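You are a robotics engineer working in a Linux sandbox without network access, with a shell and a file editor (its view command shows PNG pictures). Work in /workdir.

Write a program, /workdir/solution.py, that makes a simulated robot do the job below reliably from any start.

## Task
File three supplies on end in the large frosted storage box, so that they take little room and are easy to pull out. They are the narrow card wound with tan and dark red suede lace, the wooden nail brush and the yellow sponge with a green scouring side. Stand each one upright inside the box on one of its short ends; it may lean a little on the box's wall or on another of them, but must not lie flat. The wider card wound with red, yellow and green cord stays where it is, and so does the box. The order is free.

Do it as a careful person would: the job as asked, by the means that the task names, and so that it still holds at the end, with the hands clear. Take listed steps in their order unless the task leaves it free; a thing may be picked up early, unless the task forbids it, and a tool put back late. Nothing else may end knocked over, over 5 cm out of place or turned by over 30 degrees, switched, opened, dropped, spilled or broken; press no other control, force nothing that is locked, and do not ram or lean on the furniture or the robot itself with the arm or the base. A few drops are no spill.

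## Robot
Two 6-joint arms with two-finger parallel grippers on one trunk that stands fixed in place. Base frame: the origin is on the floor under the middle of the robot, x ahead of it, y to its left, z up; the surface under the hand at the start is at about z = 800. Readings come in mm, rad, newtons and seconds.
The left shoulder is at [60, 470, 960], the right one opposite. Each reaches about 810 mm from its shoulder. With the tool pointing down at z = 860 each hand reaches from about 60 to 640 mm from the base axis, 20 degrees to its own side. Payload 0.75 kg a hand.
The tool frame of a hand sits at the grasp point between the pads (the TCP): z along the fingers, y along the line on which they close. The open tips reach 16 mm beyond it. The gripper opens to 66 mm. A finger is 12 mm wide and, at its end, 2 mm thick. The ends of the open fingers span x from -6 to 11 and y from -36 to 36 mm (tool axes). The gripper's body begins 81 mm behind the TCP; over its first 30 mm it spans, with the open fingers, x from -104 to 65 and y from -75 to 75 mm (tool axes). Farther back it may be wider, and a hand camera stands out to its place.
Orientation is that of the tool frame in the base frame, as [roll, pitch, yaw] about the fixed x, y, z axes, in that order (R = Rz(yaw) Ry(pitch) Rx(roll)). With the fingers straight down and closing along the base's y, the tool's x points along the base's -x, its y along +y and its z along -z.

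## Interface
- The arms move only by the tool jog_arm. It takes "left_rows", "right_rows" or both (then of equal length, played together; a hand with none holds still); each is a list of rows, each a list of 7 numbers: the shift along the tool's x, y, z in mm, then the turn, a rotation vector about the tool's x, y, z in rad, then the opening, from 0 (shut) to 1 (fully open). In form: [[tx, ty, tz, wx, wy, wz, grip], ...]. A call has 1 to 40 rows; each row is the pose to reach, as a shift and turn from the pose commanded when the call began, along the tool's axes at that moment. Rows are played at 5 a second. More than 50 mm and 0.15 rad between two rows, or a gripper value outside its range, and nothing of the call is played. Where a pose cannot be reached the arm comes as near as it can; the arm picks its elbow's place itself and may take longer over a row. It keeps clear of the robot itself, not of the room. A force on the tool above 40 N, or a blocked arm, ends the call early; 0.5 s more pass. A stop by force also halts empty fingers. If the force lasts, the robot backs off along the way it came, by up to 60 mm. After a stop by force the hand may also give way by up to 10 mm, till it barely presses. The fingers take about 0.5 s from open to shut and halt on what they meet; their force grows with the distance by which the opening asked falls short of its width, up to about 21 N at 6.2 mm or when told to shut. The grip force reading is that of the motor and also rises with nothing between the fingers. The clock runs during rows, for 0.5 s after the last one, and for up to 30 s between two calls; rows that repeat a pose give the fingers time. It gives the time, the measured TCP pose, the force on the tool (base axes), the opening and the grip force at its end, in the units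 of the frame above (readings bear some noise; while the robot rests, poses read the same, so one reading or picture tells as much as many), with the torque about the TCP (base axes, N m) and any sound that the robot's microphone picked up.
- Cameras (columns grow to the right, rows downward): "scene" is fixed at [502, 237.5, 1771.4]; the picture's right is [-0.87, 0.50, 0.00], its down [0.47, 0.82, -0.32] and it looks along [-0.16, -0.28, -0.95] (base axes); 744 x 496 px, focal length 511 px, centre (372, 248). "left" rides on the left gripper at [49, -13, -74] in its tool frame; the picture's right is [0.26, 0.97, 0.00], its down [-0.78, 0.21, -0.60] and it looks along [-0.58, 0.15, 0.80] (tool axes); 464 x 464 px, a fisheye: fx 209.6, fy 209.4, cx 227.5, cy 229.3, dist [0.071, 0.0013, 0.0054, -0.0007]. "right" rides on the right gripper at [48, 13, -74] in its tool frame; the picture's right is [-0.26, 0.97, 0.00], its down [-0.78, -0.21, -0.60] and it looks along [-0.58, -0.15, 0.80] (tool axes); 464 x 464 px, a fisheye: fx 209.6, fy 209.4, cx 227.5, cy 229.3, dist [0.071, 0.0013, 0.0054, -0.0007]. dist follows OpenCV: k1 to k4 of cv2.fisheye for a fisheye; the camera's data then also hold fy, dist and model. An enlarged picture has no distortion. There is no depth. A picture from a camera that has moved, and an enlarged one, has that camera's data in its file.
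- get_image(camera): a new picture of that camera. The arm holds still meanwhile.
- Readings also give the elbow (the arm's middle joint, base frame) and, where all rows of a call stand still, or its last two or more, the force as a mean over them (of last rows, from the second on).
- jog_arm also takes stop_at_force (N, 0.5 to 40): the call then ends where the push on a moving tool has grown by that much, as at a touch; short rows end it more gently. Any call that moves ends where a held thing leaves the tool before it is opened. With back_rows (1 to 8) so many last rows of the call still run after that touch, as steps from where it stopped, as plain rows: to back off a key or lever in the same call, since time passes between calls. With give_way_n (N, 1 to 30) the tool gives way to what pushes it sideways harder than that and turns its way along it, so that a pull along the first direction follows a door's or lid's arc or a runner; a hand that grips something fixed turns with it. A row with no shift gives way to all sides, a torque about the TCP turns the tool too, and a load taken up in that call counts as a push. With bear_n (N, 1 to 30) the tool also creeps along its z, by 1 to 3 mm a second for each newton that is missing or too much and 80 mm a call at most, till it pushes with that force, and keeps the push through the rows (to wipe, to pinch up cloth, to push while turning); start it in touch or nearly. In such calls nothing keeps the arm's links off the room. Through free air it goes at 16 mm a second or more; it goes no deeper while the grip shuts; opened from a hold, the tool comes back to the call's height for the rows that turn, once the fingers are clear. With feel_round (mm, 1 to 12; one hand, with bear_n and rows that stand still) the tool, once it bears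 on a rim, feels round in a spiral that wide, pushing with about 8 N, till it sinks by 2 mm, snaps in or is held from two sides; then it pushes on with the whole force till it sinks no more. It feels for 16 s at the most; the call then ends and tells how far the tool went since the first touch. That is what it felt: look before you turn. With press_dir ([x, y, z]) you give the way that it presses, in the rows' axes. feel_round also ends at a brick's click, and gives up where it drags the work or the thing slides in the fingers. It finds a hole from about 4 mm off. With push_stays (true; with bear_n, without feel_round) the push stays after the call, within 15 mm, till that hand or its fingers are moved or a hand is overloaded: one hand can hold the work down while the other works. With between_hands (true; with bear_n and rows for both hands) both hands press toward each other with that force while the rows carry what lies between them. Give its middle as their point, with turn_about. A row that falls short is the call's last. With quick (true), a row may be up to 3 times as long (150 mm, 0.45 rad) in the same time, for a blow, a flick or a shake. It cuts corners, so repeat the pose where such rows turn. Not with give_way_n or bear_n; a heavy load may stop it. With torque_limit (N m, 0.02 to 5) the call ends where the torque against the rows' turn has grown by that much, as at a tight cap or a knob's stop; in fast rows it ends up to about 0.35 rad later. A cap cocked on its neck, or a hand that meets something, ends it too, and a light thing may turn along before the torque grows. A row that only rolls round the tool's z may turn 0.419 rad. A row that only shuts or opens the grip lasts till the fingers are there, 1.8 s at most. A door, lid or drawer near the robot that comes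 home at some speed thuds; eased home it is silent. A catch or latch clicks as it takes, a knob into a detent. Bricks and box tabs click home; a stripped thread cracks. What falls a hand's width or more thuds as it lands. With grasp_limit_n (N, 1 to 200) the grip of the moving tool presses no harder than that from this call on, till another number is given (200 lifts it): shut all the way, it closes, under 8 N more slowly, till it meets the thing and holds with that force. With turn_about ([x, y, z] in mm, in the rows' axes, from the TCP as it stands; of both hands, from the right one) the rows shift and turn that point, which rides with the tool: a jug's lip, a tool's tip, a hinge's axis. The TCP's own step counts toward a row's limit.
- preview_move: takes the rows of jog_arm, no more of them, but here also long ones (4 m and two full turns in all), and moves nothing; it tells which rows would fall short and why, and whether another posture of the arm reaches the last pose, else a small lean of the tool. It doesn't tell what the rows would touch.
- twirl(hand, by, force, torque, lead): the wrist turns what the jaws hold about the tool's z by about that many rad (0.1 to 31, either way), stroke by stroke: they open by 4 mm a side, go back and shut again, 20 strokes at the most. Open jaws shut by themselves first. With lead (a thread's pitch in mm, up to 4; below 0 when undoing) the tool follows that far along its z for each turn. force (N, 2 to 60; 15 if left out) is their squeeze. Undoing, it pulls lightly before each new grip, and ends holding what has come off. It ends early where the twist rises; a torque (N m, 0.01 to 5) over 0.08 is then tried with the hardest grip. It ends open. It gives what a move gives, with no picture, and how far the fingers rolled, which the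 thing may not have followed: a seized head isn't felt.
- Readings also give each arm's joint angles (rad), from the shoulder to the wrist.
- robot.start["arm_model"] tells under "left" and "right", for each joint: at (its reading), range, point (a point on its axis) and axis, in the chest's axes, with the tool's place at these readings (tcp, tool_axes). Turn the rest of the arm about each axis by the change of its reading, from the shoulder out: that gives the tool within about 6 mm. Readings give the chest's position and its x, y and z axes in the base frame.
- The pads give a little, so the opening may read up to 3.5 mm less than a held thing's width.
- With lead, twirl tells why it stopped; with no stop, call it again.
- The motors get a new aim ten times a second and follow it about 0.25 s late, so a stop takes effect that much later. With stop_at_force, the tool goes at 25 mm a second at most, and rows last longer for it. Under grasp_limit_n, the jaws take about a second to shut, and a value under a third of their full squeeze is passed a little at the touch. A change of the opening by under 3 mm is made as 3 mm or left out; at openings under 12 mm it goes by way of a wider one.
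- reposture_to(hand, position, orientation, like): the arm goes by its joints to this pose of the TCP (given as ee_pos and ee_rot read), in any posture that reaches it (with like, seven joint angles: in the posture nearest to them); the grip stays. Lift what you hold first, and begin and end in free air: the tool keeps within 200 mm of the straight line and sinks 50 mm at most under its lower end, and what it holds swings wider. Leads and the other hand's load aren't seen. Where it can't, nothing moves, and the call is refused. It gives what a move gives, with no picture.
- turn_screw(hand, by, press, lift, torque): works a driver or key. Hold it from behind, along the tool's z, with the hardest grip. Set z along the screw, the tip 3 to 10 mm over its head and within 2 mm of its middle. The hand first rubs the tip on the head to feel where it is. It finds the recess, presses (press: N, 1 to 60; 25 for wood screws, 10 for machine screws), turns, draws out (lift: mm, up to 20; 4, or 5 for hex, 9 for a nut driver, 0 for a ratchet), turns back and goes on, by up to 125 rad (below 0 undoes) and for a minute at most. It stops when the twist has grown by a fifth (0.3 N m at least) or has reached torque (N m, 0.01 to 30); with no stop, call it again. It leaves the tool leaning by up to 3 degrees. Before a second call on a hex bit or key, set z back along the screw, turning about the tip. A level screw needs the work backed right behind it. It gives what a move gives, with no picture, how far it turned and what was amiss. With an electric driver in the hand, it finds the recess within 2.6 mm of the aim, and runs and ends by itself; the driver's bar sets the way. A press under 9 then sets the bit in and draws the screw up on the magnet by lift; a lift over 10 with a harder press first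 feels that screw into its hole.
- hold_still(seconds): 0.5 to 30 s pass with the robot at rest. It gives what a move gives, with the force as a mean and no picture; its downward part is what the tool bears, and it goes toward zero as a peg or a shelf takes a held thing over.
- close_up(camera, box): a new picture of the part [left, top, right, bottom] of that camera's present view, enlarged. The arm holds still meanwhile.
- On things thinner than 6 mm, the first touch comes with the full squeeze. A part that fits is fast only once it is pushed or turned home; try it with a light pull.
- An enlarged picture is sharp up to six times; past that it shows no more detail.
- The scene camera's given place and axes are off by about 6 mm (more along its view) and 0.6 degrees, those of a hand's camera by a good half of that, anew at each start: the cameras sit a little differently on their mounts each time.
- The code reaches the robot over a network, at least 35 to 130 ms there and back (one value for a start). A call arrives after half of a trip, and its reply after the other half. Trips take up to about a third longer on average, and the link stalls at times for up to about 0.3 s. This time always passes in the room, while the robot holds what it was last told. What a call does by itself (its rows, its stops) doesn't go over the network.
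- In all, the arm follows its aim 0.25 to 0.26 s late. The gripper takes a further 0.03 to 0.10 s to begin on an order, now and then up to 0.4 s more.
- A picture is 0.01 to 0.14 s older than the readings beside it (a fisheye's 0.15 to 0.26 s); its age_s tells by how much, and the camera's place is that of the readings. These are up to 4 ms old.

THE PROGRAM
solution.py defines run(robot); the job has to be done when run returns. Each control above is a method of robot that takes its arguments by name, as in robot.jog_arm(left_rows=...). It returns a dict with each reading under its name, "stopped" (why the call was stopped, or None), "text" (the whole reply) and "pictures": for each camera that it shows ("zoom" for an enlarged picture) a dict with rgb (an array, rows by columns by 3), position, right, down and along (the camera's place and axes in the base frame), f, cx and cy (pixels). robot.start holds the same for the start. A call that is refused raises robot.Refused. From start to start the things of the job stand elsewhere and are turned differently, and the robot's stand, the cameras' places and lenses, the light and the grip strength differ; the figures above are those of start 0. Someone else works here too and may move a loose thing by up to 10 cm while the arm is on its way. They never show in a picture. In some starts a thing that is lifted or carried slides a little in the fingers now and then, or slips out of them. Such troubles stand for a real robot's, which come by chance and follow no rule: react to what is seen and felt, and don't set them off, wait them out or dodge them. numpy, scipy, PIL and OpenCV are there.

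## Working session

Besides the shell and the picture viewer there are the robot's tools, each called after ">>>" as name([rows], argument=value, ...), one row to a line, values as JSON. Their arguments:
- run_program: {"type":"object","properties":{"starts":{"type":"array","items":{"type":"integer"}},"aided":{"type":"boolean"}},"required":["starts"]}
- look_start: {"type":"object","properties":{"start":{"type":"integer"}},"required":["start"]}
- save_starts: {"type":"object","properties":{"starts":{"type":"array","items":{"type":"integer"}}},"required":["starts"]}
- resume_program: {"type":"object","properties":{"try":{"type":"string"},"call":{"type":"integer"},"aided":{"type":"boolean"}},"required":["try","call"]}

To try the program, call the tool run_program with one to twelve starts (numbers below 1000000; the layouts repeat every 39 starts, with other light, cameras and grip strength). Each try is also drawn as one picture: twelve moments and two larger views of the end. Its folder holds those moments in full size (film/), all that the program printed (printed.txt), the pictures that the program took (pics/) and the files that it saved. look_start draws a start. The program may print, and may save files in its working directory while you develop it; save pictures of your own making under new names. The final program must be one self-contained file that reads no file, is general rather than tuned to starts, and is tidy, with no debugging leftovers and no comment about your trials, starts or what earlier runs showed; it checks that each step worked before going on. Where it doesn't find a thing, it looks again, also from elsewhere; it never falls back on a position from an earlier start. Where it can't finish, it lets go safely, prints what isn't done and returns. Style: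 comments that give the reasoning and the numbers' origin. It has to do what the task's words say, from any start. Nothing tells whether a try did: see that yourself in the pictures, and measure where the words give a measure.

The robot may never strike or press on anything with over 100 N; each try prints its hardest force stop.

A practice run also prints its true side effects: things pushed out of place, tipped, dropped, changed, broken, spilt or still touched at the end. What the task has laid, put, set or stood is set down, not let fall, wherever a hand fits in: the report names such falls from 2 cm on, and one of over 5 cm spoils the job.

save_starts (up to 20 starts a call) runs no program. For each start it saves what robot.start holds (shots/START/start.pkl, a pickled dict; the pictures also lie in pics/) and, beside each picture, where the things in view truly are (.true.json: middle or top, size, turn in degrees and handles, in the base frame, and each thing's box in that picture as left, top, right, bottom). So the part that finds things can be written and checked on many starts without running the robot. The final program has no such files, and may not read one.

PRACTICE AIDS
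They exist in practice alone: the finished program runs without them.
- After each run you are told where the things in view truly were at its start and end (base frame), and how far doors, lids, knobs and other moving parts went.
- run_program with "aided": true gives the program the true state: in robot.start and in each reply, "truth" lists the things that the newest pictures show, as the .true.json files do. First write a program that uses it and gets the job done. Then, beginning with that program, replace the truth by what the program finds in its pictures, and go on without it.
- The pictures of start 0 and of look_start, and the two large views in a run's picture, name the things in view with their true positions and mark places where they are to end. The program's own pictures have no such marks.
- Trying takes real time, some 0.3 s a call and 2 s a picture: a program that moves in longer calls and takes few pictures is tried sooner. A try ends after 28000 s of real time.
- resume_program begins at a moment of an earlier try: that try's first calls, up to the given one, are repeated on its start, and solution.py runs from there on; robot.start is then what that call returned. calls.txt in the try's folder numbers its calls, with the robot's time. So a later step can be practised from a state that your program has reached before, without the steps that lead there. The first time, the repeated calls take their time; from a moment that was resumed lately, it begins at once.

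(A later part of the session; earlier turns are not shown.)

```bash
cd /workdir/dev; cat p2.py
```

```text
# ---------------------------------------------------------------- the things
# All shapes were measured on enlarged pictures.  A supply's x axis runs toward
# the end that will be on top, its z axis out of the face that lay uppermost.

def rectangle(x0, x1, y0, y1):
    return np.stack(np.meshgrid(np.arange(x0, x1 + 0.5), np.arange(y0, y1 + 0.5)), -1).reshape(-1, 2)


def surrounded(length, width, contrast, tolerance):
    """Tests of a plain block against the bench 5 to 13 mm outside it."""
    a, b = length / 2, width / 2
    return [((*sorted((0, s * (a - 5))), 5 - b, b - 5), band, contrast, tolerance)
            for s in (-1, 1)
            for band in ((*sorted((0, s * a)), b + 5, b + 13), (*sorted((0, s * a)), -b - 13, -b - 5),
                         (*sorted((s * (a + 5), s * (a + 13))), 3 - b, b - 3))]


class Rest:
    """One way for a supply to lie: its pose on the bench, how high it then is,
    and the height of the TCP and the thing's width for a grasp from above."""

    def __init__(self, lift, roll, height, grasp, width, pitch=0):
        self.pose = shift(z=lift) @ turned(Y, pitch) @ turned(X, roll)
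        self.height, self.grasp, self.width = height, grasp, width
        self.opening = min(66, width + 18)    # no wider than needed, for the neighbours' sake


class Supply:
    """What each of the three tells about itself:

    solids      convex parts, for masks and outlines
    tests       for spotting it: two rectangles (x0, x1, y0, y1), their usual
                difference in LIGHT, ORANGE and GREEN, and the tolerance of that
    symmetric   whether its two ends are alike
    shows_tilt  whether its outline is sharp enough to tell a camera's tilt
    rests       the ways it can lie, the usual one first
    ends        x of its foot and of its top end
    waist       x at which it is picked up, which leaves the top end free
    squeeze     grip force, N
    pinch       where the right hand's TCP takes it, closing `across` that axis;
                `pinched` is the range of openings that shows it is held
    slot        its foot's distance from the box's end wall and middle line
    leans       toward that wall (degrees): when let go, and once it rests there
    """

    @classmethod
    def depth(cls, points):
        """How deep points (in its frame) lie in the block that encloses it."""
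        return (np.abs(np.vstack(cls.solids)).max(0) - np.abs(points)).min(1)

    @classmethod
    def agrees(cls, view, T):
        """Whether a lying supply is that way up, where its outline cannot tell."""
        return True


class Card(Supply):
    name = "suede lace card"
    plate = np.array([[x, y, z] for z in (-1, 1) for x, y in (
        (56.3, 25.5), (53.5, 28.9), (10, 28.8), (-47, 29.5), (-50.8, 26), (-56.4, -25),
        (-54, -28.3), (1.5, -27.3), (39, -25.8), (44.5, -23.5), (47.8, -17.5))])
    lace = np.array([[x + 0.1 * y, side * y0, z * k]
                     for x, k in ((3, 0.7), (-12, 1), (-32, 1), (-45, 0.55)) for side in (-1, 1)
                     for y0, z in ((29.5, -4), (29.5, 6), (18, 13), (18, -10)) for y in [side * y0]])
    label = np.array([[37, 14.5, 0], [11, 14.5, 0], [7.7, -15.7, 0], [32.3, -15.7, 0]])
    solids = [plate, lace]
    # Its stripes in a row (dark red, tan, dark, label, dark) and the dark tab on
    # the bench.  The wider cord card has other stripes and lies on the white mat.
    tan, tag = (-28, -14, -22, 22), (14, 30, -11, 11)
    tests = [(tan, (-50, -36, -22, 22), (0.7, 0.05, 0.25), (0.35, 0.2, 0.15)),
             (tan, (-6, 6, -22, 22), (0.6, 0.1, 0), (0.3, 0.2, 0.15)),
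             (tag, tan, (0.2, -0.4, -0.04), (0.3, 0.15, 0.15)),
             (tag, (39, 48, -18, 20), (0.6, -0.07, 0), (0.3, 0.2, 0.15)),
             ((10, 45, 18, 25), (10, 45, 33, 41), (-0.6, -0.25, -0.04), (0.35, 0.2, 0.15)),
             ((10, 45, -25, -18), (10, 45, -41, -33), (-0.6, -0.25, -0.04), (0.35, 0.2, 0.15))]
    symmetric, shows_tilt = False, True
    # It rests on the lace, with the tab a little down.  It is picked up by the
    # lace and handed on by the tab's faces, so the card itself is never bowed.
    rests = [Rest(10, 0, 24, 20, 60, pitch=3.5), Rest(13, 180, 24, 21, 60, pitch=-3.5)]
    ends, waist, squeeze = (-56, 52), -18, 12
    pinch, across, pinched = (48, 0, 0), UP, (0, 5)
    slot, leans = (27, -38), (6, 11)

    @classmethod
    def edges(cls, view, T):
        plate, lace = view.silhouette(cls.solids, T)
        found = [Edge(view, plate, DARK, 0.4), Edge(view, lace, DARK, 0.4, weight=0.25)]    # lace is ragged
        if abs(unit(apply(inv(T), view.eye) - cls.label.mean(0))[2]) > 0.2:    # both faces have one
            found.append(Edge(view, view.loop(cls.label, T), LIGHT, 0.4))
        return found


class Sponge(Supply):
    name = "sponge"
    solids = [np.vstack([rounded(93 - 2 * i, 64 - 2 * i, 8 - i, z)
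                         for z, i in ((-16, 2), (-14, 0), (14, 0), (16, 2))])]
    tests = surrounded(93, 64, (-0.4, -0.3, 0.8), (1.5, 1.5, 0.35))
    symmetric, shows_tilt = True, True
    rests = [Rest(16, 0, 32, 21, 64), Rest(32, 90, 64, 48, 32)]
    ends, waist, squeeze = (-46.5, 46.5), -12, 4    # 4 N dent it by some 6 mm
    pinch, across, pinched = (36, 0, 0), UP, (15, 35)
    slot, leans = (72, -38), (0, 0)

    @classmethod
    def edges(cls, view, T):
        return [Edge(view, view.silhouette(cls.solids, T)[0], GREEN, 0.15)]


class Brush(Supply):
    name = "nail brush"
    wood = np.vstack([rounded(95 - 2 * i, 36 - 2 * i, 12 - i, z)
                      for z, i in ((-1, 1), (0, 0), (13.5, 0), (17, 3.5))])
    bristles = np.vstack([rounded(84, 27, 6, z) for z in (-17, -1)])
    solids = [wood, bristles]
    tests = surrounded(95, 36, (0.13, 0.15, 0.04), (0.3, 0.06, 0.05))
    symmetric, shows_tilt = True, False
    rests = [Rest(17, 0, 34, 30, 36), Rest(17, 180, 34, 20, 36), Rest(18, 90, 36, 22, 34)]
    ends, waist, squeeze = (-47.5, 47.5), -15, 15
    pinch, across, pinched = (40, 0, 5), Y, (28, 39)
    slot, leans = (31, 35), (7, 12)

    @classmethod
    def edges(cls, view, T):
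        return [Edge(view, view.silhouette([cls.wood], T)[0], ORANGE, 0.07)]

    @classmethod
    def agrees(cls, view, T):
        # The tufts are grey specks on a third of their patch; wood has none.
        def at(x0, x1, y0, y1, z):
            return apply(frame(T[:3, 3], UP, T[:3, 0]), np.insert(rectangle(x0, x1, y0, y1), 2, z, 1))

        field, top = view.field(ORANGE), at(-35, 35, -11, 11, 11)
        bench = np.median(sample(field, view.project(at(-70, 70, -50, 50, -17))))
        grey = sample(field, view.project(top)) < bench - 0.08
        tufted = apply(inv(T), top)[:, 2] < -1
        return all((grey[tufted == kind].mean() > 0.12) == kind for kind in set(tufted))


class Box:
    """Its x axis runs along it to the robot's left; its origin is on the bench."""
    name = "storage box"
    rim = rounded(332.4, 177.7, 17.3, 103.5)    # the middle of the rolled lip
    sole = rounded(318, 162.6, 11, 1.6)         # where the walls meet the floor
    end_wall, floor, height = -157.5, 3, 105    # inside, at the floor

    @classmethod
    def edges(cls, view, T):
        # It is see-through; the plastic is thickest, so palest, along these two lines.
        return [Edge(view, view.loop(cls.rim, T, 5), PALE, 0.05, ridge=5),
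                Edge(view, view.loop(cls.sole, T, 5), PALE, 0.04, weight=0.7, ridge=2.5)]

    @classmethod
    def depth(cls, points):
        """How deep points (in its frame) lie in its walls, which with the lip are 12 mm thick."""
        inside = ((169, 92) - np.abs(points[:, :2])).min(1)
        return np.min([inside, 12 - inside, cls.height - points[:, 2]], 0)


def fingertips(width):
    """The last 30 mm of the two fingers, in the tool frame."""
    return [np.array([[x, side * (width / 2 + y), z]
                      for xs, ys, z in (((-1.7, 8), (-0.3, 1), 16), ((-9.6, 14.6), (1.3, 11.8), -14))
                      for x in xs for y in ys]) for side in (-1, 1)]


def fingers(width):
    shanks = [np.vstack([tip[4:], [[x, side * (width / 2 + y), z]
                                   for x in (-22, 27) for y in (2, 23) for z in (-48, -62)]])
              for side, tip in zip((-1, 1), fingertips(width))]
    return fingertips(width) + shanks


def gripper(width):
    """Points all over the gripper's lower side: level slices through the
    fingers, and then through the body as the task gives its size."""
    z, back, front, side = np.array([(16, -2, 8, 1), (-14, -10, 15, 12), (-55, -22, 27, 23), (-75, -30, 35, 35)]).T
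    slices = [(np.interp(-at, -z, back), np.interp(-at, -z, front), width / 2 + np.interp(-at, -z, side), at)
              for at in np.linspace(16, -75, 12)] + [(-104, 65, 75, -81)]
    return np.array([(x, y, at) for x0, x1, y1, at in slices
                     for x in np.linspace(x0, x1, int((x1 - x0) / 8) + 2) for y in np.linspace(-y1, y1, 19)])


# ---------------------------------------------------------------- searching the bench

CELL = 3.5    # mm per cell of the plan; about one and a half pixels of the scene camera


def plan(view, weights, height):
    """A field as seen from straight above at that height, and where it is known."""
    x, y = np.meshgrid(np.arange(*BENCH[:2], CELL), np.arange(*BENCH[2:], CELL))
    uv = view.project(np.stack([x, y, np.full_like(x, BENCH_Z + height)], -1))
    return sample(view.field(weights), uv), sample(view.seen, uv)


def mean_under(image, points, yaw):
    """For each cell, the mean under these points when turned by yaw about it."""
    cells = np.int32((points @ rot(UP * yaw)[:2, :2].T / CELL).round())
    half = np.abs(cells).max()
    stencil = np.zeros((2 * half + 1,) * 2, np.float32)
    np.add.at(stencil, (cells[:, 1] + half, cells[:, 0] + half), 1 / len(cells))
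    return cv2.filter2D(image, -1, stencil)


def best_places(scores, yaws, count):
    """Poses on the bench with the highest scores, at least 45 mm apart."""
    scores = np.array(scores)
    best, places = scores.max(0), []
    for _ in range(count):
        row, column = map(int, np.unravel_index(best.argmax(), best.shape))
        places.append(pose(rot(UP * yaws[scores[:, row, column].argmax()]),
                           (BENCH[0] + CELL * column, BENCH[2] + CELL * row, BENCH_Z)))
        cv2.circle(best, (column, row), int(45 / CELL), -9, -1)
    return places


def spot_supply(view, supply, count):
    colours, seen = plan(view, np.array([LIGHT, ORANGE, GREEN]).T, 0.7 * supply.rests[0].height)
    yaws = np.radians(np.arange(0, 180 if supply.symmetric else 360, 12))
    areas = {area for test in supply.tests for area in test[:2]}
    scores = []
    for yaw in yaws:
        mean = {area: mean_under(colours, rectangle(*area), yaw) for area in areas}
        scores.append(seen * sum(
            np.exp(-0.5 * (((mean[a] - mean[b] - np.float32(usual)) / np.float32(tolerance)) ** 2).sum(-1))
            for a, b, usual, tolerance in supply.tests))
    return best_places(scores, yaws, count)


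def spot_box(view, count):
    pale, seen = plan(view, PALE, Box.height)
    lines = seen * np.tanh(cv2.morphologyEx(pale, cv2.MORPH_TOPHAT, np.ones((5, 5), np.uint8)) / 0.05)
    rim, ways = (part[:, :2] for part in along(Box.rim, 1))
    aside = 10 * ways[:, ::-1] * [1, -1] / np.linalg.norm(ways, axis=1, keepdims=True)
    flanks = np.vstack([rim + aside, rim - aside])    # a rim is a line with none 10 mm beside it
    yaws = np.radians(np.arange(0, 180, 2.5))
    return best_places([mean_under(lines, rim, yaw) - mean_under(lines, flanks, yaw) for yaw in yaws],
                       yaws, count)


def unlike_bench(view, earlier=None):
    """A plan of how much each cell differs from bare bench; 1 is about as much as the brush does.
    With an earlier view, only as far as it also differs from that."""
    weights = np.array([LIGHT / 0.4, ORANGE / 0.12, GREEN / 0.2]).T
    now, seen = plan(view, weights, 15)
    # The bench's hue is that of most of the strip with the things; its brightness varies, and is taken locally.
    bare = np.tile(np.median(now[:, int(150 / CELL):int(300 / CELL)], (0, 1)), (*seen.shape, 1))
    bare[..., 0] = cv2.resize(median_filter(now[::4, ::4, 0], 9), seen.shape[::-1])
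    unlike = np.linalg.norm(now - bare, axis=-1)
    if earlier:
        change = now - plan(earlier, weights, 15)[0]
        return seen * np.minimum(unlike, np.linalg.norm(change - np.median(change, (0, 1)), axis=-1))
    return np.where(seen, unlike, 9)


def spot_fallen(view, earlier, count):
    """Where something lies that did not lie so earlier: a fallen thing, any way up."""
    return best_places([cv2.GaussianBlur(np.tanh(unlike_bench(view, earlier)) ** 2, (0, 0), 16 / CELL)], [0.0], count)


def spot_bare(view):
    """Places 21 mm apart that have nothing within 65 mm: room for a supply and the fingers."""
    bare = np.uint8(cv2.GaussianBlur(unlike_bench(view), (0, 0), 7 / CELL) < 0.8)
    rows, columns = np.nonzero(cv2.distanceTransform(np.pad(bare, 1), cv2.DIST_L2, 5)[1::6, 1::6] > 65 / CELL)
    return [shift(BENCH[0] + 6 * CELL * column, BENCH[2] + 6 * CELL * row, BENCH_Z) for row, column in zip(rows, columns)]
```

```bash
cd /workdir/dev; cat p3.py; cat dbg.py; cat mk.sh; cat sm.py
```

```text
# ---------------------------------------------------------------- one arm

class Hand:
    """One arm with its gripper and camera.

    Moves are planned in the joints, because that is where the friction is: a
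    joint rests up to BAND short of its aim, to either side of a steady sag.
    Aiming past the goal by that much brings the tool to about a millimetre.
    """
    JOINTS = [0, 1, 3, 4, 5, 6]    # the third of the seven readings never moves
    BAND = np.array([2.5, 16, 6, 3, 3, 3]) * 1e-3    # rad, measured by reversing each joint
    SAG = np.array([0, 22, 7, 0, 0, 0]) * 1e-3       # rad, a first guess; each move corrects it

    def __init__(self, robot, side):
        self.robot, self.side = robot, side
        self.sign = 1 if side == "left" else -1
        start = robot.start
        model = start["arm_model"][side]
        chest = pose(np.transpose(start["chest axes"]), start["chest position"])
        self.zero, self.limits, points, axes = (
            np.array(model[key])[self.JOINTS] for key in ("at", "range", "point", "axis"))
        self.points, self.axes = apply(chest, points), [unit(chest[:3, :3] @ a) for a in axes]
        self.tool = chest @ frame(model["tcp"], model["tool_axes"][2], np.array(model["tool_axes"][0]))
        # The camera on the tool, as the task gives it; `calibrate` corrects it.
        self.mount = frame((48.5, -12.9 * self.sign, -73.9), (-0.577, 0.153 * self.sign, 0.802),
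                           np.array([0.256 * self.sign, 0.967, 0]))
        self.mount_support = 0.5
        self.skew = np.eye(3)    # the turn from the tool as read to the tool as it is; see `level`
        self.read(start)
        self.sag, self.aim, self.opening = self.SAG, self.q - self.SAG, 1.0

    def read(self, reply):
        self.reading = pose(Rotation.from_euler("xyz", reply[self.side + "_ee_rot"]).as_matrix(),
                            reply[self.side + "_ee_pos"])
        self.q = np.array(reply[self.side + "_joint angles"])[self.JOINTS]
        self.width = reply[self.side + "_width"]
        self.grip_force = reply[self.side + "_gripper_force"]

    def as_read(self, T):
        return pose(self.skew.T @ T[:3, :3], T[:3, 3])

    @property
    def pose(self):
        return pose(self.skew @ self.reading[:3, :3], self.reading[:3, 3])

    def level(self, seen, twist):
        """Learns that the tool, and so a thing `seen` from it, is truly turned by `twist` more.

        The readings err by degrees in turn but only by millimetres in place,
        so the correction is a turn about the TCP.  Gives the thing's pose anew.
        """
        self.skew = rot(twist) @ self.skew
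        return turn(twist, self.reading[:3, 3]) @ seen

    # -- kinematics

    def forward(self, q):
        """The tool's pose and its Jacobian, with 1 rad counted as 200 mm."""
        T, points, axes = np.eye(4), [], []
        for point, axis, angle in zip(self.points, self.axes, q - self.zero):
            points.append(apply(T, point))
            axes.append(T[:3, :3] @ axis)
            T = T @ turn(axis * angle, point)
        T = T @ self.tool
        return T, np.hstack([np.cross(axes, T[:3, 3] - np.array(points)), 200 * np.array(axes)]).T

    def inverse(self, goal, q):
        """Joint angles near q for a pose as read, and by how much they miss it."""
        for _ in range(60):
            T, J = self.forward(q)
            miss = np.r_[goal[:3, 3] - T[:3, 3], 200 * rotvec(goal @ inv(T))]
            if np.linalg.norm(miss) < 0.05:
                break
            step = np.linalg.solve(J.T @ J + 25 * np.eye(6), J.T @ miss)
            q = q + step * min(1, 0.4 / np.abs(step).max())
        return q, np.linalg.norm(miss)

    def posture(self, goal, bend=0.4):
        """The elbow-up joint angles for a pose, or None if it is out of reach.
        An elbow bent by less than `bend` (rad) counts as that, too: a straight
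        one magnifies every correction, and the friction in the force reading."""
        wrist = apply(goal, (0, 0, -200)) - self.points[1]    # the wrist is 200 mm behind the TCP
        heading = np.arctan2(wrist[1], wrist[0]) * self.axes[0][2]
        q, miss = self.inverse(self.as_read(goal), np.array([heading, 0.2, 1.5, 0, 1.2, 0]))
        q[5] = (q[5] + np.pi) % (2 * np.pi) - np.pi
        return q if miss < 1 and q[2] > bend and (q == self.allowed(q))[:5].all() else None

    def allowed(self, q):
        # The last joint lacks 10 degrees of a full turn; a grasp can bear half of that.
        return np.clip(q, self.limits[:, 0] + 0.015, self.limits[:, 1] - 0.015)

    def leaned(self, goal):
        """The pose, with the wrist leaned toward the shoulder as little as brings it within easy reach."""
        axis = unit(np.cross(goal[:3, 3] - self.points[1], UP))
        for degrees in range(0, 50, 4):
            T = turn(axis * np.radians(degrees), goal[:3, 3]) @ goal
            if self.posture(T, 0.9) is not None:
                return T
        raise Trouble(f"it is out of the {self.side} arm's reach")

    def easiest(self, goals, roll):
        """Of equally good poses, the one with the last joint nearest to `roll`."""
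        postures = [(abs(q[5] - roll), k) for k, goal in enumerate(goals)
                    if (q := self.posture(goal)) is not None]
        if not postures:
            raise Trouble(f"it is out of the {self.side} arm's reach")
        return min(postures)[1]

    # -- moving

    def send(self, aims, **options):
        """Has the joints aim at these angles, one after the other."""
        for k in range(0, len(aims), 40):
            back = inv(self.forward(self.aim)[0])
            steps = [back @ self.forward(aim)[0] for aim in aims[k:k + 40]]
            rows = [[float(v) for v in (*T[:3, 3], *rotvec(T), self.opening)] for T in steps]
            reply = self.robot.jog_arm(**{self.side + "_rows": rows}, **options)
            self.read(reply)
            if reply["stopped"]:
                self.aim = self.q - self.sag    # after a stop the robot holds the arm where it is
                raise Trouble(reply["stopped"])
            self.aim = aims[k:k + 40][-1]

    def follow(self, path, **options):
        """Goes through these joint angles."""
        begin = last = self.q
        lag, aims = self.q - self.aim, []
        for q in map(self.allowed, path):
            moves = np.abs(q - last) > 0.0012    # less than that is noise in the readings
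            lag = np.where(moves, self.sag - self.BAND * np.sign(q - last), lag)
            last = np.where(moves, q, last)
            aims.append(last - lag)
        self.send(aims + aims[-1:], **options)    # the last one twice, for the arm to catch up
        # A joint that came in from one side rests at that edge of its band,
        # which tells its sag; the others only bound it.
        path = [begin, *path]
        way, run = np.sign(path[-1] - path[-2]), path[-1] - path[max(0, len(path) - 4)]
        at_edge = (run * way > 0.006) & (np.abs(self.q - begin) > 0.003)
        lag = self.q - self.aim
        self.sag = np.where(at_edge, lag + self.BAND * way,
                            np.clip(self.sag, lag - self.BAND, lag + self.BAND))

    def line(self, goal, step=25, **options):
        """Straight to a pose.  Rows are 25 mm and 0.09 rad at most, which
        leaves room under the row's limit for a joint to cross its band."""
        here, goal = self.reading, self.as_read(goal)
        way, twist = goal[:3, 3] - here[:3, 3], rotvec(goal @ inv(here))
        count = int(max(np.linalg.norm(way) / step, np.linalg.norm(twist) / 0.09)) + 1
        model_error = self.forward(self.q)[0] @ inv(here)
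        path = [self.q]
        for share in np.arange(1, count + 1) / count:
            q, miss = self.inverse(model_error @ shift(*way * share) @ turn(twist * share, here[:3, 3]) @ here,
                                   path[-1])
            if miss > 5:
                raise Trouble(f"it is out of the {self.side} arm's reach")
            path.append(q)
        self.follow(path[1:], **options)

    def settle(self, goal, within=1.5):
        """Corrects until the TCP is that near (mm; or along each tool axis).
        A small step scatters by about a millimetre, so a few may be needed."""
        for _ in range(6):
            if (np.abs(inv(goal) @ self.pose)[:3, 3] < within).all():
                break
            self.line(goal)

    def swing(self, goal):
        """To a far pose by the joints, so that none runs into its limit.  For free air."""
        q = self.posture(goal)
        if q is None:
            raise Trouble(f"it is out of the {self.side} arm's reach")
        fine = [self.forward(at)[0] for at in np.linspace(self.q, q, 31)]
        longest = np.max([apart(a, b) for a, b in zip(fine, fine[1:])], 0)
        self.follow(list(np.linspace(self.q, q, int(30 * max(longest / (25, 5.2))) + 2)[1:]))

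    def lower(self, goal, beyond=0):
        """Down until what it holds stands, which should be at `goal`; at most `beyond` mm past that.

        The force reading is mostly friction and feigns touches.  Equal steps of
        the joints do not: in free air they come out equal, and on a touch they
        fall short.  The step that pressed is then taken back.
        """
        if self.pose[2, 3] > goal[2, 3] + 20:
            self.line(shift(z=16) @ goal, 4)    # things slide by up to 12 mm in the fingers
        short = 0
        while (height := self.pose[2, 3]) > goal[2, 3] - beyond + 1.5:
            aim = self.aim
            self.send([aim + np.linalg.solve(self.forward(self.q)[1], (0, 0, -3, 0, 0, 0))] * 2)
            short = max(0, short + self.pose[2, 3] - height + 2.6)
            if short > 2:
                self.send([aim] * 2)
                return

    def bend(self):
        """Bends a nearly straight elbow.  There, the friction of shoulder and elbow
        turning against each other reads as 40 N and stops the arm; one by one it does not."""
        if self.q[2] < 0.9:
            more = 1.1 - self.q[2]
            for change in ((0, -0.7 * more, 0, 0, 0.7 * more, 0), (0, 0.03, more, 0, -more, 0)):
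                self.follow(list(np.linspace(self.q, self.q + change, 13)[1:]))

    def rise(self, height):
        if self.reading[2, 3] < height - 5:
            self.line(self.leaned(shift(z=height - self.reading[2, 3]) @ self.pose))

    def grip(self, width, force=None):
        """Sets the opening (mm), and waits till the jaws are there or press on something."""
        self.opening = min(1.0, width / 66)
        for _ in range(5):
            self.send([self.aim] * 4, **({"grasp_limit_n": force} if force else {}))
            if abs(self.width - 66 * self.opening) < 3 or self.grip_force > 1.2:
                break

    @property
    def holds(self):
        # Jaws that are still closing read no force; shut on nothing, they read no width and under 4 N.
        return self.opening == 0 and self.grip_force > 1.2 and self.width + self.grip_force > 6

    # -- seeing

    def picture(self):
        return self.robot.get_image(camera=self.side)["pictures"][self.side]

    def look(self):
        return View(self.picture(), self.pose @ self.mount).without(fingers(self.width), self.pose)

    def calibrate(self):
        """The camera sits some millimetres off its given place.  Its picture of the
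        open, empty fingertips against the light bench tells where it truly is."""
        if self.mount_support > 0.85 or self.width < 64:    # less support: something dark was behind them
            return

        def edges(view, T):
            lines = view.silhouette(fingertips(self.width), T, 0.8)
            ends = [apply(inv(T), points)[:, 2] > -6 for points, _ in lines]
            return [Edge(view, (points[end], ways[end]), DARK, 0.4) for (points, ways), end in zip(lines, ends)]

        tool, support = fit(View(self.picture(), self.mount), edges, np.eye(4), 3.5, 0.3, slide=16)
        if support > self.mount_support:
            self.mount, self.mount_support = inv(tool) @ self.mount, support

    def in_fingers(self, picture, supply, held):
        """Fits a held supply anew, in the tool's frame: it may have slid down between the pads."""
        view = View(picture, self.mount).without(fingers(self.width), np.eye(4))
        down = self.pose[:3, :3].T @ DOWN * (1, 0, 1)
        return max((fit(view, supply.edges, shift(*down * slid) @ held, (3, 0.7, 3), (1.5, 5, 1.5),
                        slide=14, spin=5, pivot=np.zeros(3)) for slid in (0, 7, 14)),
                   key=lambda entry: entry[1])




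# ======================= dev only
import pickle, sys, traceback, time
np.set_printoptions(suppress=True, linewidth=200)
_N = [0]; _CALLS = [0]; _TRUTH = {}; _JOB = []
def _tr():
    out = []
    for k, t in _TRUTH.items():
        if k == 'sponge':
            c = np.array(t['corners']); out.append(f"S{[int(v) for v in t['centre']]} top{t['top_z']:.0f}")
        else: out.append(f"{k[0].upper() if k[0]!='s' else 'C'}{[int(v) for v in t['centre']]} y{t['yaw']:.0f} t{t['tilt']}")
    _TRUTH.clear()
    return ' '.join(out).replace(', ', ',')
class _Robot:
    def __init__(s, r): s._r = r; s.start = r.start; s.Refused = r.Refused
    def __getattr__(s, k):
        def call(**kw):
            r = getattr(s._r, k)(**kw); _CALLS[0] += 1
            if k in ('get_image', 'close_up'):
                _TRUTH.clear()
                for t in r.get('truth') or []:
                    if t['name'] in ('sponge', 'nail brush', 'suede lace card', 'frosted storage box') and 'centre' in t: _TRUTH[t['name']] = t
            elif r.get('stopped') and 'as much as was asked' not in r['stopped']: print(f'      [{_CALLS[0]}] STOP', r['stopped'][:300])
            if k == 'jog_arm':
                for line in r['text'].split('\n'):
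                    if any(w in line for w in ('sound', 'thud', 'heard', 'short')): print(f'      [{_CALLS[0]}]', line[:160])
            return r
        return call
_fit = fit
def fit(view, edges, guess, move, tilt, **kw):
    T, sc = _fit(view, edges, guess, move, tilt, **kw)
    f = sys._getframe(1); names = []
    while f and len(names) < 2:
        if f.f_code.co_name not in ('see', 'look', 'see_box', 'wrapped'): names.append(f.f_code.co_name)
        f = f.f_back
    who = getattr(edges, '__self__', None); who = who.__name__ if who else 'tips' if names[0] == 'calibrate' else 'Box'
    if names[0] in ('identify', '<genexpr>'): return T, sc
    _N[0] += 1
    pickle.dump(dict(pic=view.picture, camera=view.camera, seen=view.seen, who=who, guess=guess, T=T, sc=sc, args=(move, tilt), kw=kw, truth=dict(_TRUTH),
                     hands={h.side: (h.pose, h.width, h.mount) for h in (_JOB[0].left, _JOB[0].right)}), open(f'v{_N[0]:03d}_{names[0]}_{who}.pkl', 'wb'))
    print(f'   {_N[0]:2d} [{_CALLS[0]}] {names[0]} {who} {sc:.2f}', (T[:3, 3] - guess[:3, 3]).round(1), np.degrees(rotvec(T @ inv(guess))).round(1), _tr() if names[0] in ('inspect',) and _TRUTH else '')
    return T, sc
def _wrap(cls, name, after):
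    old = getattr(cls, name)
    def wrapped(self, *a, **k):
        r = old(self, *a, **k); after(self, r, *a, **k); return r
    setattr(cls, name, wrapped)
def _ident(s, r, view, supply, place, rests, yaws):
    _N[0] += 1
    pickle.dump(dict(pic=view.picture, camera=view.camera, seen=view.seen, who=supply.__name__, guess=place, T=r[1] @ r[2].pose, sc=r[0], truth=dict(_TRUTH)), open(f'v{_N[0]:03d}_identify_{supply.__name__}.pkl', 'wb'))
    print(f'   {_N[0]:2d} identify {supply.__name__} {r[0]:.2f} rest {supply.rests.index(r[2])}', r[1][:3, 3].round(), round(np.degrees(rotvec(r[1])[2])))
_wrap(Job, 'identify', _ident)
_wrap(Job, 'find_box', lambda s, r: pickle.dump(s.first_scene.picture, open('scene.pkl', 'wb')))
_wrap(Hand, 'grip', lambda s, r, w, force=None: w == 0 and print(f'      [{_CALLS[0]}] {s.side} shut', s.width, s.grip_force))
_settle = Hand.settle
def settle(s, goal, within=1.5):
    n = _CALLS[0]; _settle(s, goal, within); print('      settle', _CALLS[0] - n, (inv(goal) @ s.pose)[:3, 3].round(1))
Hand.settle = settle
def _held(tag):
    def f(s, r, *a):
        print(f'  {tag} -> ', r[:3, 3].round(1), 'axis', r[:3, 0].round(3), r[:3, 2].round(3))
    return f
_wrap(Job, 'pick', _held('picked')); _wrap(Job, 'hand_over', _held('handed'))
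_line = Hand.line; _send = Hand.send; _STEPS = []
def line(s, goal, step=25, **o):
    _line(s, goal, step, **o)
    if step == 3: print(f'      [{_CALLS[0]}] down', (inv(goal) @ s.pose)[:3, 3].round(1))
Hand.line = line
def send(s, aims, **o):
    z = s.pose[2, 3]; _send(s, aims, **o)
    if sys._getframe(1).f_code.co_name == 'lower': _STEPS.append(round(float(z - s.pose[2, 3]), 1))
Hand.send = send
def _low(s, r, goal, beyond=0):
    s.picture(); print('      lower', _STEPS, (s.pose[:3, 3] - goal[:3, 3]).round(1), _tr()); _STEPS.clear()
_wrap(Hand, 'lower', _low)
_inf = Hand.in_fingers
def in_fingers(s, picture, supply, held):
    T, sc = _inf(s, picture, supply, held); _N[0] += 1
    name = 'held' + s.side[0]
    pickle.dump(dict(pic=picture, camera=s.mount, seen=View(picture, s.mount).without(fingers(s.width), np.eye(4)).seen, who=supply.__name__, guess=held, T=T, sc=sc, truth=dict(_TRUTH),
                     hands={h.side: (h.pose, h.width, h.mount) for h in (_JOB[0].left, _JOB[0].right)}), open(f'v{_N[0]:03d}_{name}_{supply.__name__}.pkl', 'wb'))
    print(f'   {_N[0]:2d} [{_CALLS[0]}] {s.side[0]}hld {supply.__name__} {sc:.2f}', (T[:3, 3] - held[:3, 3]).round(1), np.degrees(rotvec(T @ inv(held))).round(1))
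    return T, sc
Hand.in_fingers = in_fingers
def run(robot):
    sys.stdout = open('out.txt', 'w', buffering=1)
    job = Job(_Robot(robot)); _JOB.append(job)
    try: job.work()
    except Exception: traceback.print_exc(file=sys.stdout)
    print('END', [s.__name__ for s in job.standing])
cd /workdir/dev; cat p1.py p2.py p3.py p4.py > final.py; cat final.py dbg.py $1 > ../solution.py; python3 -m py_compile ../solution.py
import sys,glob,re,pickle,collections
import numpy as np
for d in sorted(glob.glob(f'/workdir/runs/{sys.argv[1]}*'),key=lambda d:(d.split('/')[-1][:3],int(d.split('start')[1]))):
    L=open(d+'/out.txt').read().split('\n'); low=collections.defaultdict(list); print('==',d.split('/')[-1])
    for l in L:
        m=re.match(r'\s+(\d+) (?:\[\d+\] )?(\w+) (\w+) (\d\.\d\d)',l)
        if m: low[m[2][:4]+m[3][0:2]].append(float(m[4]))
        elif l and not l.startswith(' ') or 'STOP' in l or 'thud' in l or 'sound' in l or 'File' in l: print('  ',l[:230])
    print('   min',' '.join(f'{k}:{min(v):.2f}'[:].replace('0.','.')+(f'x{len(v)}' if k[:4] in('pick','iden') else '') for k,v in low.items()))
    t=[l for l in L if 'inspect Box' in l]
    if t: print('  ',t[-1][t[-1].rfind('] C[')+2:])
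```

```bash
cd /workdir/dev; cat p4.py
```

```text
# ---------------------------------------------------------------- the job

# The card goes first because its sharp outline shows how the hands truly sit;
# the brush, wood against wood, relies on that.
SUPPLIES = (Card, Sponge, Brush)
TRIES = 6        # for each supply
TRAVEL = 1045    # TCP height at which a thing hanging 105 mm below clears those in the box


def on_bench(T):
    return frame((*T[:2, 3], BENCH_Z), UP, T[:3, 0])


def in_slot(supply, lean):
    """A supply's pose in the box, its face (the card's label, the brush's back) away from the wall."""
    distance, aside = supply.slot
    upright = frame((Box.end_wall + distance, aside, Box.floor), X, UP)
    return upright @ turned(Y, lean) @ shift(-supply.ends[0])


def without(view, box, standing, but=None):
    """The view with the supplies that stand in the box left out."""
    for supply, place in standing.items():
        if supply is not but:
            view = view.without(supply.solids, box @ place, 5)
    return view


def descent(height, play):
    """Tool poses, in the grasp's frame, that lead down to it from `height` above.

    The arm strays by 2 mm, and a finger that catches the top edge of a thing
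    tips it over.  With less play than that to each side, the hand is rolled
    so that one finger goes down first, well clear.  It then pushes the thing
    along, which leaves all the play to the second finger.
    """
    if play > 4:
        return [shift(z=-height), np.eye(4)]
    return [shift(y=aside, z=down) @ turn(X * np.radians(-roll), (0, -33, 16))
            for aside, down, roll in ((-4, -height, 10), (-4, 11 - height, 10), (1, 11 - height, 10),
                                      (8, 20 - height, 8), (7, 0, 0))]


class Job:
    def __init__(self, robot):
        self.robot = robot
        self.left, self.right = Hand(robot, "left"), Hand(robot, "right")
        self.first_scene = None
        self.box = None            # as last found on the bench
        self.box_by_hand = None    # as the right hand sees it
        self.standing = {}         # supply: its pose in the box's frame
        self.link = None           # takes poses seen by the left hand to those seen by the right
        self.link_skews = None     # the hands' skews for which that holds
        self.refuge = {}           # hand: the tool pose at which it can set down what it holds

    # -- finding things

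    def park(self, hand):
        """Out of the scene camera's way, beside the robot's own shoulder."""
        hand.rise(975)    # the fingertips then pass 40 mm over the tallest supply in the box
        hand.bend()
        place = frame((290, 640 * hand.sign, 1060), DOWN, np.array([-0.8, -0.6 * hand.sign, 0]))
        if apart(hand.pose, place)[0] > 30:
            hand.swing(place)
            hand.calibrate()

    def views(self):
        """Views of the bench: the scene camera's, then the hands' own from three places."""
        self.park(self.left)
        self.park(self.right)
        scene = View(self.robot.get_image(camera="scene")["pictures"]["scene"])
        self.first_scene = self.first_scene or scene
        yield scene
        for hand, y in ((self.right, -200), (self.left, 120), (self.left, 360)):
            hand.swing(hand.leaned(frame((330, y, 1060), DOWN, -X)))
            view = hand.look()
            self.park(hand)
            yield view

    def enlarged(self, view, place):
        """A close-up 480 mm wide: at 0.65 mm a pixel the shapes are true to a pixel or two."""
        if view.fisheye:
            return view
        size = np.array(view.seen.shape[::-1])
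        span = size * min(1, view.pixels(480, place) / size[0])
        corner = np.clip(view.project(place[:3, 3] + 20 * UP) - span / 2, 0, size - span)
        reply = self.robot.close_up(camera="scene", box=[int(v) for v in (*corner, *(corner + span))])
        return View(reply["pictures"]["zoom"])

    def find_box(self):
        for view in self.views():
            for place in spot_box(view, 3):
                close = self.enlarged(view, place)
                box, support = fit(close, Box.edges, place, (12, 12, 2), (0.3, 0.3, 3),
                                   slide=close.pixels(13, place), spin=3)
                if support > 0.45:
                    self.box = on_bench(box @ turned(UP, 180 * (box[1, 0] < 0)))
                    return
        raise Trouble("the box is not to be seen")

    def identify(self, view, supply, place, rests, yaws):
        """The best fit of a supply lying near `place`: support, bench pose, Rest."""
        view = without(view, self.box, self.standing)
        fits = []
        for rest in rests:
            for yaw in yaws:
                found, support = fit(view, supply.edges, place @ turned(UP, yaw) @ rest.pose,
                                     (15, 15, 3), (0.5, 0.5, 10), slide=view.pixels(20, place), spin=12)
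                fits.append((support * supply.agrees(view, found), found @ inv(rest.pose), rest))
        return max(fits, key=lambda entry: entry[0])

    def find(self, supply):
        """Where a supply lies now: the pose of the bench under it, and its Rest."""
        for view in self.views():
            clear = without(view, self.box, self.standing)
            places = spot_supply(clear, supply, 3)
            searches = [(place, supply.rests[:1], (-15, 15)) for place in places]
            # A thing that has fallen may lie any way up, and shows as a change.
            if not view.fisheye:
                places = spot_fallen(clear, self.first_scene, 3) + places
            searches += [(place, supply.rests, range(0, 360, 30)) for place in places]
            for place, rests, yaws in searches:
                support, bench, rest = self.identify(self.enlarged(view, place), supply, place, rests, yaws)
                if support > 0.58:    # other things, the cord card too, bear out half of an outline at most
                    return on_bench(bench), rest
        raise Trouble("it is not to be seen")

    def see(self, hand, supply, guess, move, tilt, hidden=None, **search):
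        """Where the hand's camera puts a supply that should be near `guess`."""
        view = hand.look()
        found, support = fit(view.without(*hidden, 6) if hidden else view,
                             supply.edges, guess, move, tilt, **search)
        if support < 0.55:
            raise Trouble(f"the {hand.side} hand does not see it where it should be")
        return found

    def see_held(self, hand, supply, held):
        held, support = hand.in_fingers(hand.picture(), supply, held)
        if support < 0.45 or not hand.holds:
            raise Trouble(f"it is not in the {hand.side} fingers")
        return held

    def see_box(self, view, move, tilt, **search):
        """Corrects box_by_hand from a view of the right hand's.  What stands in
        the box hides its end wall, and so has to serve as a landmark instead."""
        box, light = self.box_by_hand, view.field(LIGHT)
        parts = [(supply, place, without(view, box, self.standing, but=supply))
                 for supply, place in self.standing.items()]
        black = light < np.percentile(light, 80) - 1.3    # the gripper has no colour to go by
        parts.append((Box, np.eye(4), without(view.masked(black), box, self.standing)))

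        def edges(_, T):
            return [edge for thing, place, own in parts for edge in thing.edges(own, T @ place)]

        found, support = fit(view, edges, box, move, tilt, pivot=self.right.pose[:3, 3], **search)
        if support < 0.3:
            raise Trouble("the right hand does not see the box where it should be")
        self.box_by_hand = found
        return found

    def locate_box(self):
        """Finds the box, and then how the right hand sees it from above."""
        right = self.right
        self.box_by_hand = None
        self.find_box()
        box = self.box
        right.swing(right.leaned(box @ frame((-40, -10, 260), DOWN, Y)))
        right.calibrate()
        self.box_by_hand = box
        seen = self.see_box(right.look(), 8, 4, slide=30, spin=8)
        self.box_by_hand = right.level(seen, rotvec(box @ inv(seen)))

    # -- picking up

    def overlap(self, points):
        """How far points come within 5 mm (the cameras' and arms' error) of the box or what stands in it."""
        points = apply(inv(self.box), points)
        return max(0, 5 + Box.depth(points).max(),
                   *(5 + supply.depth(apply(inv(place), points)).max() for supply, place in self.standing.items()))

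    def grasps(self, hand, supply, bench, rest, pitches, rolls):
        """Ways to take a lying supply with the hand tipped by these angles: their cost, the
        half turn of the supply's frame (if its ends are alike), and the grasp in that frame."""
        points, ways = gripper(rest.opening), []
        for flip, pitch, roll, lift in product((turned(UP, 0), turned(UP, 180))[:1 + supply.symmetric],
                                               pitches, rolls, (0, 5)):
            height = rest.grasp + lift + 0.06 * abs(pitch) + 0.5 * abs(roll)    # for the lowest fingertip
            grasp = frame((supply.waist, 0, height), DOWN, X) @ turned(Y, pitch) @ turned(X, roll)
            tool = bench @ flip @ grasp
            overlap = self.overlap(apply(tool, points))
            if overlap < 5 and (q := hand.posture(tool, 0.6)) is not None:
                # Best is a bent elbow, and the wrist rolled halfway to where it will hand over.
                cost = (10 * overlap + abs(pitch) + 2 * abs(roll) + 3 * lift
                        + 60 * max(0, 0.9 - q[2]) + abs(q[5] - 0.8))
                ways.append((cost, hand, flip, grasp))
        return sorted(ways, key=lambda way: way[0])

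    def fetch(self, supply, bench, rest):
        """Moves a supply that lies too far off or too near a wall for a grasp fit to hand
        over.  Either hand takes it, leaning more, and lays it where the left one has it easy."""
        ways = [way for hand in (self.left, self.right)
                for way in self.grasps(hand, supply, bench, rest, range(-32, 25, 4), range(-9, 10, 3))[:1]]
        # The bench's front edge is nowhere nearer to the box's middle than half the box's width.
        spots = sorted((spot for spot in spot_bare(next(self.views())) if spot[0, 3] > self.box[0, 3] - 50),
                       key=lambda spot: apart(spot, bench)[0])
        outline, points = apply(rest.pose, np.vstack(supply.solids)), gripper(rest.opening)
        for (_, hand, flip, grasp), spot, yaw in product(ways, spots, (0, 60, -60, 120, -120, 180)):
            place = spot @ pose(bench[:3, :3], 0) @ turned(UP, yaw)
            tool = place @ flip @ grasp
            if (not self.overlap(np.vstack([apply(place, outline), apply(tool, points)]))
                    and hand.posture(tool, 0.7) is not None
                    and any(way[0] < 5 for way in self.grasps(self.left, supply, place, rest, [0], [0]))):
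                self.pick(supply, bench, rest, hand, flip, grasp)
                self.refuge[hand] = tool
                self.set_down(hand)
                self.withdraw(hand)
                self.box_by_hand = None    # the hand has been levelled anew
                return
        raise Trouble("neither hand can get at it where it lies")

    def pick(self, supply, bench, rest, hand, flip, grasp):
        """Takes a lying supply from above; gives its pose in the tool's frame."""
        bench, lying = bench @ flip, flip @ rest.pose @ flip
        clear = (rest.height + 5 - grasp[2, 3]) / -grasp[2, 2] + 16    # tips just over its top

        def look(move, tilt, **search):
            """It lies level, so a tilt that the camera sees in it is the hand's own."""
            tilt = tilt if supply.shows_tilt else 0.5
            seen = self.see(hand, supply, bench @ lying, move, (tilt, tilt, 4),
                            pivot=hand.pose[:3, 3], **search) @ inv(lying)
            return hand.level(seen, np.cross(seen[:3, 2], UP))

        hand.swing(hand.leaned(shift(z=TRAVEL - 30 - BENCH_Z - grasp[2, 3]) @ bench @ grasp))
        hand.line(hand.leaned(shift(z=clear + 60) @ bench @ grasp))
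        hand.calibrate()
        bench = look(8, 4, slide=36, spin=10)
        hand.grip(rest.opening)
        way = descent(clear, hand.width - rest.width)
        for _ in range(6):
            hand.line(bench @ grasp @ way[0], 10)
            hand.settle(bench @ grasp @ way[0], (3, 1.5, 2))
            bench = look(4, 2, slide=14, spin=4)
            off = inv(bench @ grasp @ way[0]) @ hand.pose
            if (np.abs([*off[:3, 3], *np.degrees(rotvec(off))]) < (5, 1.8, 2.5, 2.5, 2.5, 8)).all():
                for step in way[1:]:
                    # A small tilt is left as it is, for the wrist strays when it reverses.
                    goal = bench @ grasp @ step @ turn(rotvec(off) * (1, 1, 0))
                    hand.line(goal, 3)
                if hand.pose[2, 3] > goal[2, 3] + 2:
                    hand.line(goal)
                if hand.pose[2, 3] < goal[2, 3] + 6:
                    break
        else:
            raise Trouble("the fingers do not get down beside it")
        held = inv(hand.pose) @ bench @ lying
        held[1, 3] = 0    # the pads centre it
        self.refuge[hand] = hand.pose
        hand.grip(0, supply.squeeze)
        if not 0.7 * rest.width < hand.width < rest.width + 4:
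            raise Trouble("the fingers did not close on its sides")
        hand.line(shift(z=50) @ hand.pose, 10)
        return self.see_held(hand, supply, held)

    # -- handing over

    def hand_over(self, supply, held):
        """Passes a supply from left to right; gives its pose in the right tool's frame."""
        left, right = self.left, self.right
        # Both tools point 45 degrees down at each other, where both arms reach
        # well.  The left one makes up for any slant of the thing in its fingers.
        offer = shift(380, 100, 960) @ turned(UP, -8) @ frame((0, 0, 0), (0, -1, -1), UP) @ turn(Y * held[2, 0])
        left.rise(TRAVEL - 60)
        if self.link is not None:
            left.skew, right.skew = self.link_skews
        left.swing(offer)
        left.settle(offer, 3)
        held = self.see_held(left, supply, held)
        seen = left.pose @ held

        short = supply.ends[1] + 16 + 20    # the fingertips wait 20 mm short of its top end
        if self.link is None:
            # Raised by 45 mm, the right camera sees the same face as the left one,
            # from 35 degrees above it and against the bench.
            lookout = frame((short, 0, 0), -X, -held[2, :3]) @ shift(45)
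            thing = seen
            right.swing(thing @ shift(40) @ lookout)
            for move, tilt, slide in ((8, 3, 24), (3, 2, 8)):
                right.line(thing @ lookout, 10)
                thing = self.see(right, supply, thing, move, tilt, (fingers(left.width), thing @ inv(held)),
                                 slide=slide, spin=2 * tilt)
            self.link, self.link_skews = thing @ inv(seen), (left.skew, right.skew)
        thing = self.link @ seen
        sides = (Y, -Y) if supply.across is UP else (UP,)    # where its camera goes; not on the bristles' side
        grasps = [frame(supply.pinch, -X, side) for side in sides]
        grasp = grasps[right.easiest([thing @ grasp for grasp in grasps], 0.7)]
        right.swing(thing @ shift(short + 20 - supply.pinch[0]) @ grasp)
        right.line(thing @ shift(short - supply.pinch[0]) @ grasp, 10)
        right.line(thing @ grasp, 8)
        right.settle(thing @ grasp, 2)
        right.grip(0, supply.squeeze)
        if not (right.holds and supply.pinched[0] <= right.width <= supply.pinched[1]):
            raise Trouble("the right fingers missed it")

        left.grip(66)
        self.refuge[right] = self.box_by_hand @ frame((0, 0, supply.pinch[0] - supply.ends[0]), DOWN, Y)
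        left.line(left.pose @ shift(z=-30), 6)
        view = left.look().without(fingers(right.width), inv(self.link) @ right.pose, 6)
        now, support = fit(view, supply.edges, seen, 4, 2, slide=14, spin=4)
        seen = now if support > 0.5 else seen
        left.line(shift(y=110, z=70) @ left.pose)
        # The flat pads centre the thing and turn it square to themselves.
        held = inv(right.pose) @ self.link @ seen
        axis = held[:3, :3] @ supply.across
        held = turn(np.cross(axis, Y) * np.sign(axis[1])) @ held
        held[1, 3] = 0
        right.line(shift(y=-40, z=TRAVEL - right.pose[2, 3]) @ right.pose)
        return held

    # -- standing it up

    def stand(self, supply, held):
        """Stands what the right hand holds in its slot; gives the pose it should have there."""
        right = self.right
        # The card and the sponge may face either way, which spares the wrist.
        rolls = [turned(X, roll) for roll in ((0, 180) if supply.across is UP else (0,))]
        places = [in_slot(supply, supply.leans[0]) @ roll for roll in rolls]
        way = right.easiest([self.box_by_hand @ place @ inv(held) for place in places], 0.5)

        def goal(height):
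            return shift(z=height) @ self.box_by_hand @ places[way] @ inv(held)

        def look(move, tilt, **search):
            """Corrects the box's pose, and gives the supply's in the fingers: it may have slid."""
            view = right.look()
            slid, support = right.in_fingers(view.picture, supply, held)
            now = slid if support > 0.6 and supply is not Card else held    # that one is seen edge-on
            self.see_box(view.without(supply.solids, right.pose @ now, 8), move, tilt, **search)
            return now

        right.swing(goal(140))
        held = look(8, 1.5, slide=24, spin=3)
        right.line(goal(140))
        right.line(goal(40), 15)
        held = look(3, 0.7, slide=8)
        right.line(goal(30), 5)
        right.settle(goal(30), (2, 1.2, 4) if supply.across is UP else (1.2, 2, 4))
        right.lower(goal(0), 5)    # the camera tells the floor's height to about 4 mm
        right.grip(right.width + 13)    # no wider, for the wall is close behind
        right.line(shift(z=42) @ right.pose, 4)
        return in_slot(supply, supply.leans[1]) @ rolls[way]

    def inspect(self, placed):
        """Looks at the slots from their open side, and keeps as standing only what is seen to."""
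        right = self.right
        right.rise(TRAVEL)
        right.grip(66)
        expected, confirmed = {**self.standing, **placed}, {}
        for lookout in ((-10, 0, 245), (-50, 25, 225)):
            right.swing(right.leaned(self.box_by_hand @ frame(lookout, DOWN, X)))
            view = right.look()
            with suppress(Trouble):    # the things are then sought by the box's last place
                self.see_box(view, 8, 1.5, slide=24, spin=3)
            box = self.box_by_hand
            for supply, place in expected.items():
                found, support = fit(without(view, box, expected, but=supply), supply.edges, box @ place,
                                     (5, 5, 2), 4, slide=12, spin=6,
                                     pivot=apply(box @ place, (supply.ends[0], 0, 0)))
                if support > 0.55 and found[2, 0] > np.cos(np.radians(22)):
                    confirmed[supply] = inv(box) @ found
            if len(confirmed) == len(expected):
                break
        self.standing = confirmed
        if fallen := [supply.name for supply in expected if supply not in confirmed]:
            raise Trouble(f"the {' and the '.join(fallen)} did not stay standing")

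    # -- the whole job

    def withdraw(self, hand):
        hand.grip(hand.width + 13)
        hand.line(hand.pose @ shift(z=-40), 10)
        hand.rise(975)
        hand.grip(66)

    def set_down(self, hand):
        refuge = self.refuge[hand]
        if apart(hand.pose, refuge)[0] > 70:
            hand.rise(TRAVEL)
            hand.swing(hand.leaned(shift(z=TRAVEL - refuge[2, 3]) @ refuge))
            hand.line(shift(z=30) @ refuge, 15)
        hand.lower(refuge)

    def let_go(self):
        """After a failed step, leaves both hands open and clear, with nothing let fall.
        What both hold stays with the left, which can put it back where it lay."""
        for hand in (self.left, self.right):
            with suppress(Trouble, self.robot.Refused):
                hand.grip(66 * hand.opening)    # after a stop, this tells anew whether it holds
        order = [self.right, self.left] if self.left.holds else [self.left, self.right]
        for hand in order:
            steps = [self.withdraw, self.park]
            if hand is order[1] and hand.holds:
                steps.insert(0, self.set_down)
            for step in steps:
                with suppress(Trouble, self.robot.Refused):
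                    step(hand)

    def file(self, supply):
        if self.box_by_hand is None:
            self.locate_box()
        bench, rest = self.find(supply)
        # Tipped any more over the top end, the left hand would be in the right one's way.
        ways = self.grasps(self.left, supply, bench, rest, range(-12, 21, 4), range(-6, 7, 3))
        if not ways:
            return self.fetch(supply, bench, rest)
        held = self.hand_over(supply, self.pick(supply, bench, rest, *ways[0][1:]))
        try:
            place = self.stand(supply, held)
        except Trouble as why:
            self.right.grip(66 * self.right.opening)
            if not self.right.holds:
                raise
            print(f"{supply.name}: {why}; measuring the box again")
            self.right.rise(TRAVEL)
            self.locate_box()
            place = self.stand(supply, held)
        self.inspect({supply: place})

    def work(self):
        tries = dict.fromkeys(SUPPLIES, 0)
        while waiting := [supply for supply in SUPPLIES if supply not in self.standing and tries[supply] < TRIES]:
            # After every two tries the others get their turn, for they may be in its way.
            supply = min(waiting, key=lambda supply: tries[supply] // 2)
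            tries[supply] += 1
            try:
                self.file(supply)
            except (Trouble, self.robot.Refused) as why:
                print(f"{supply.name}: {why}")
                self.let_go()
                self.box_by_hand = None
        for supply in SUPPLIES:
            print(f"{supply.name}: {'stands in the box' if supply in self.standing else 'NOT DONE'}")


def run(robot):
    Job(robot).work()
```

```bash
cd /workdir/dev; sh mk.sh; echo ok; ls /workdir/runs | tail -5
```

```text
ok
022_start17
022_start18
022_start7
023_start15
024_start15
```

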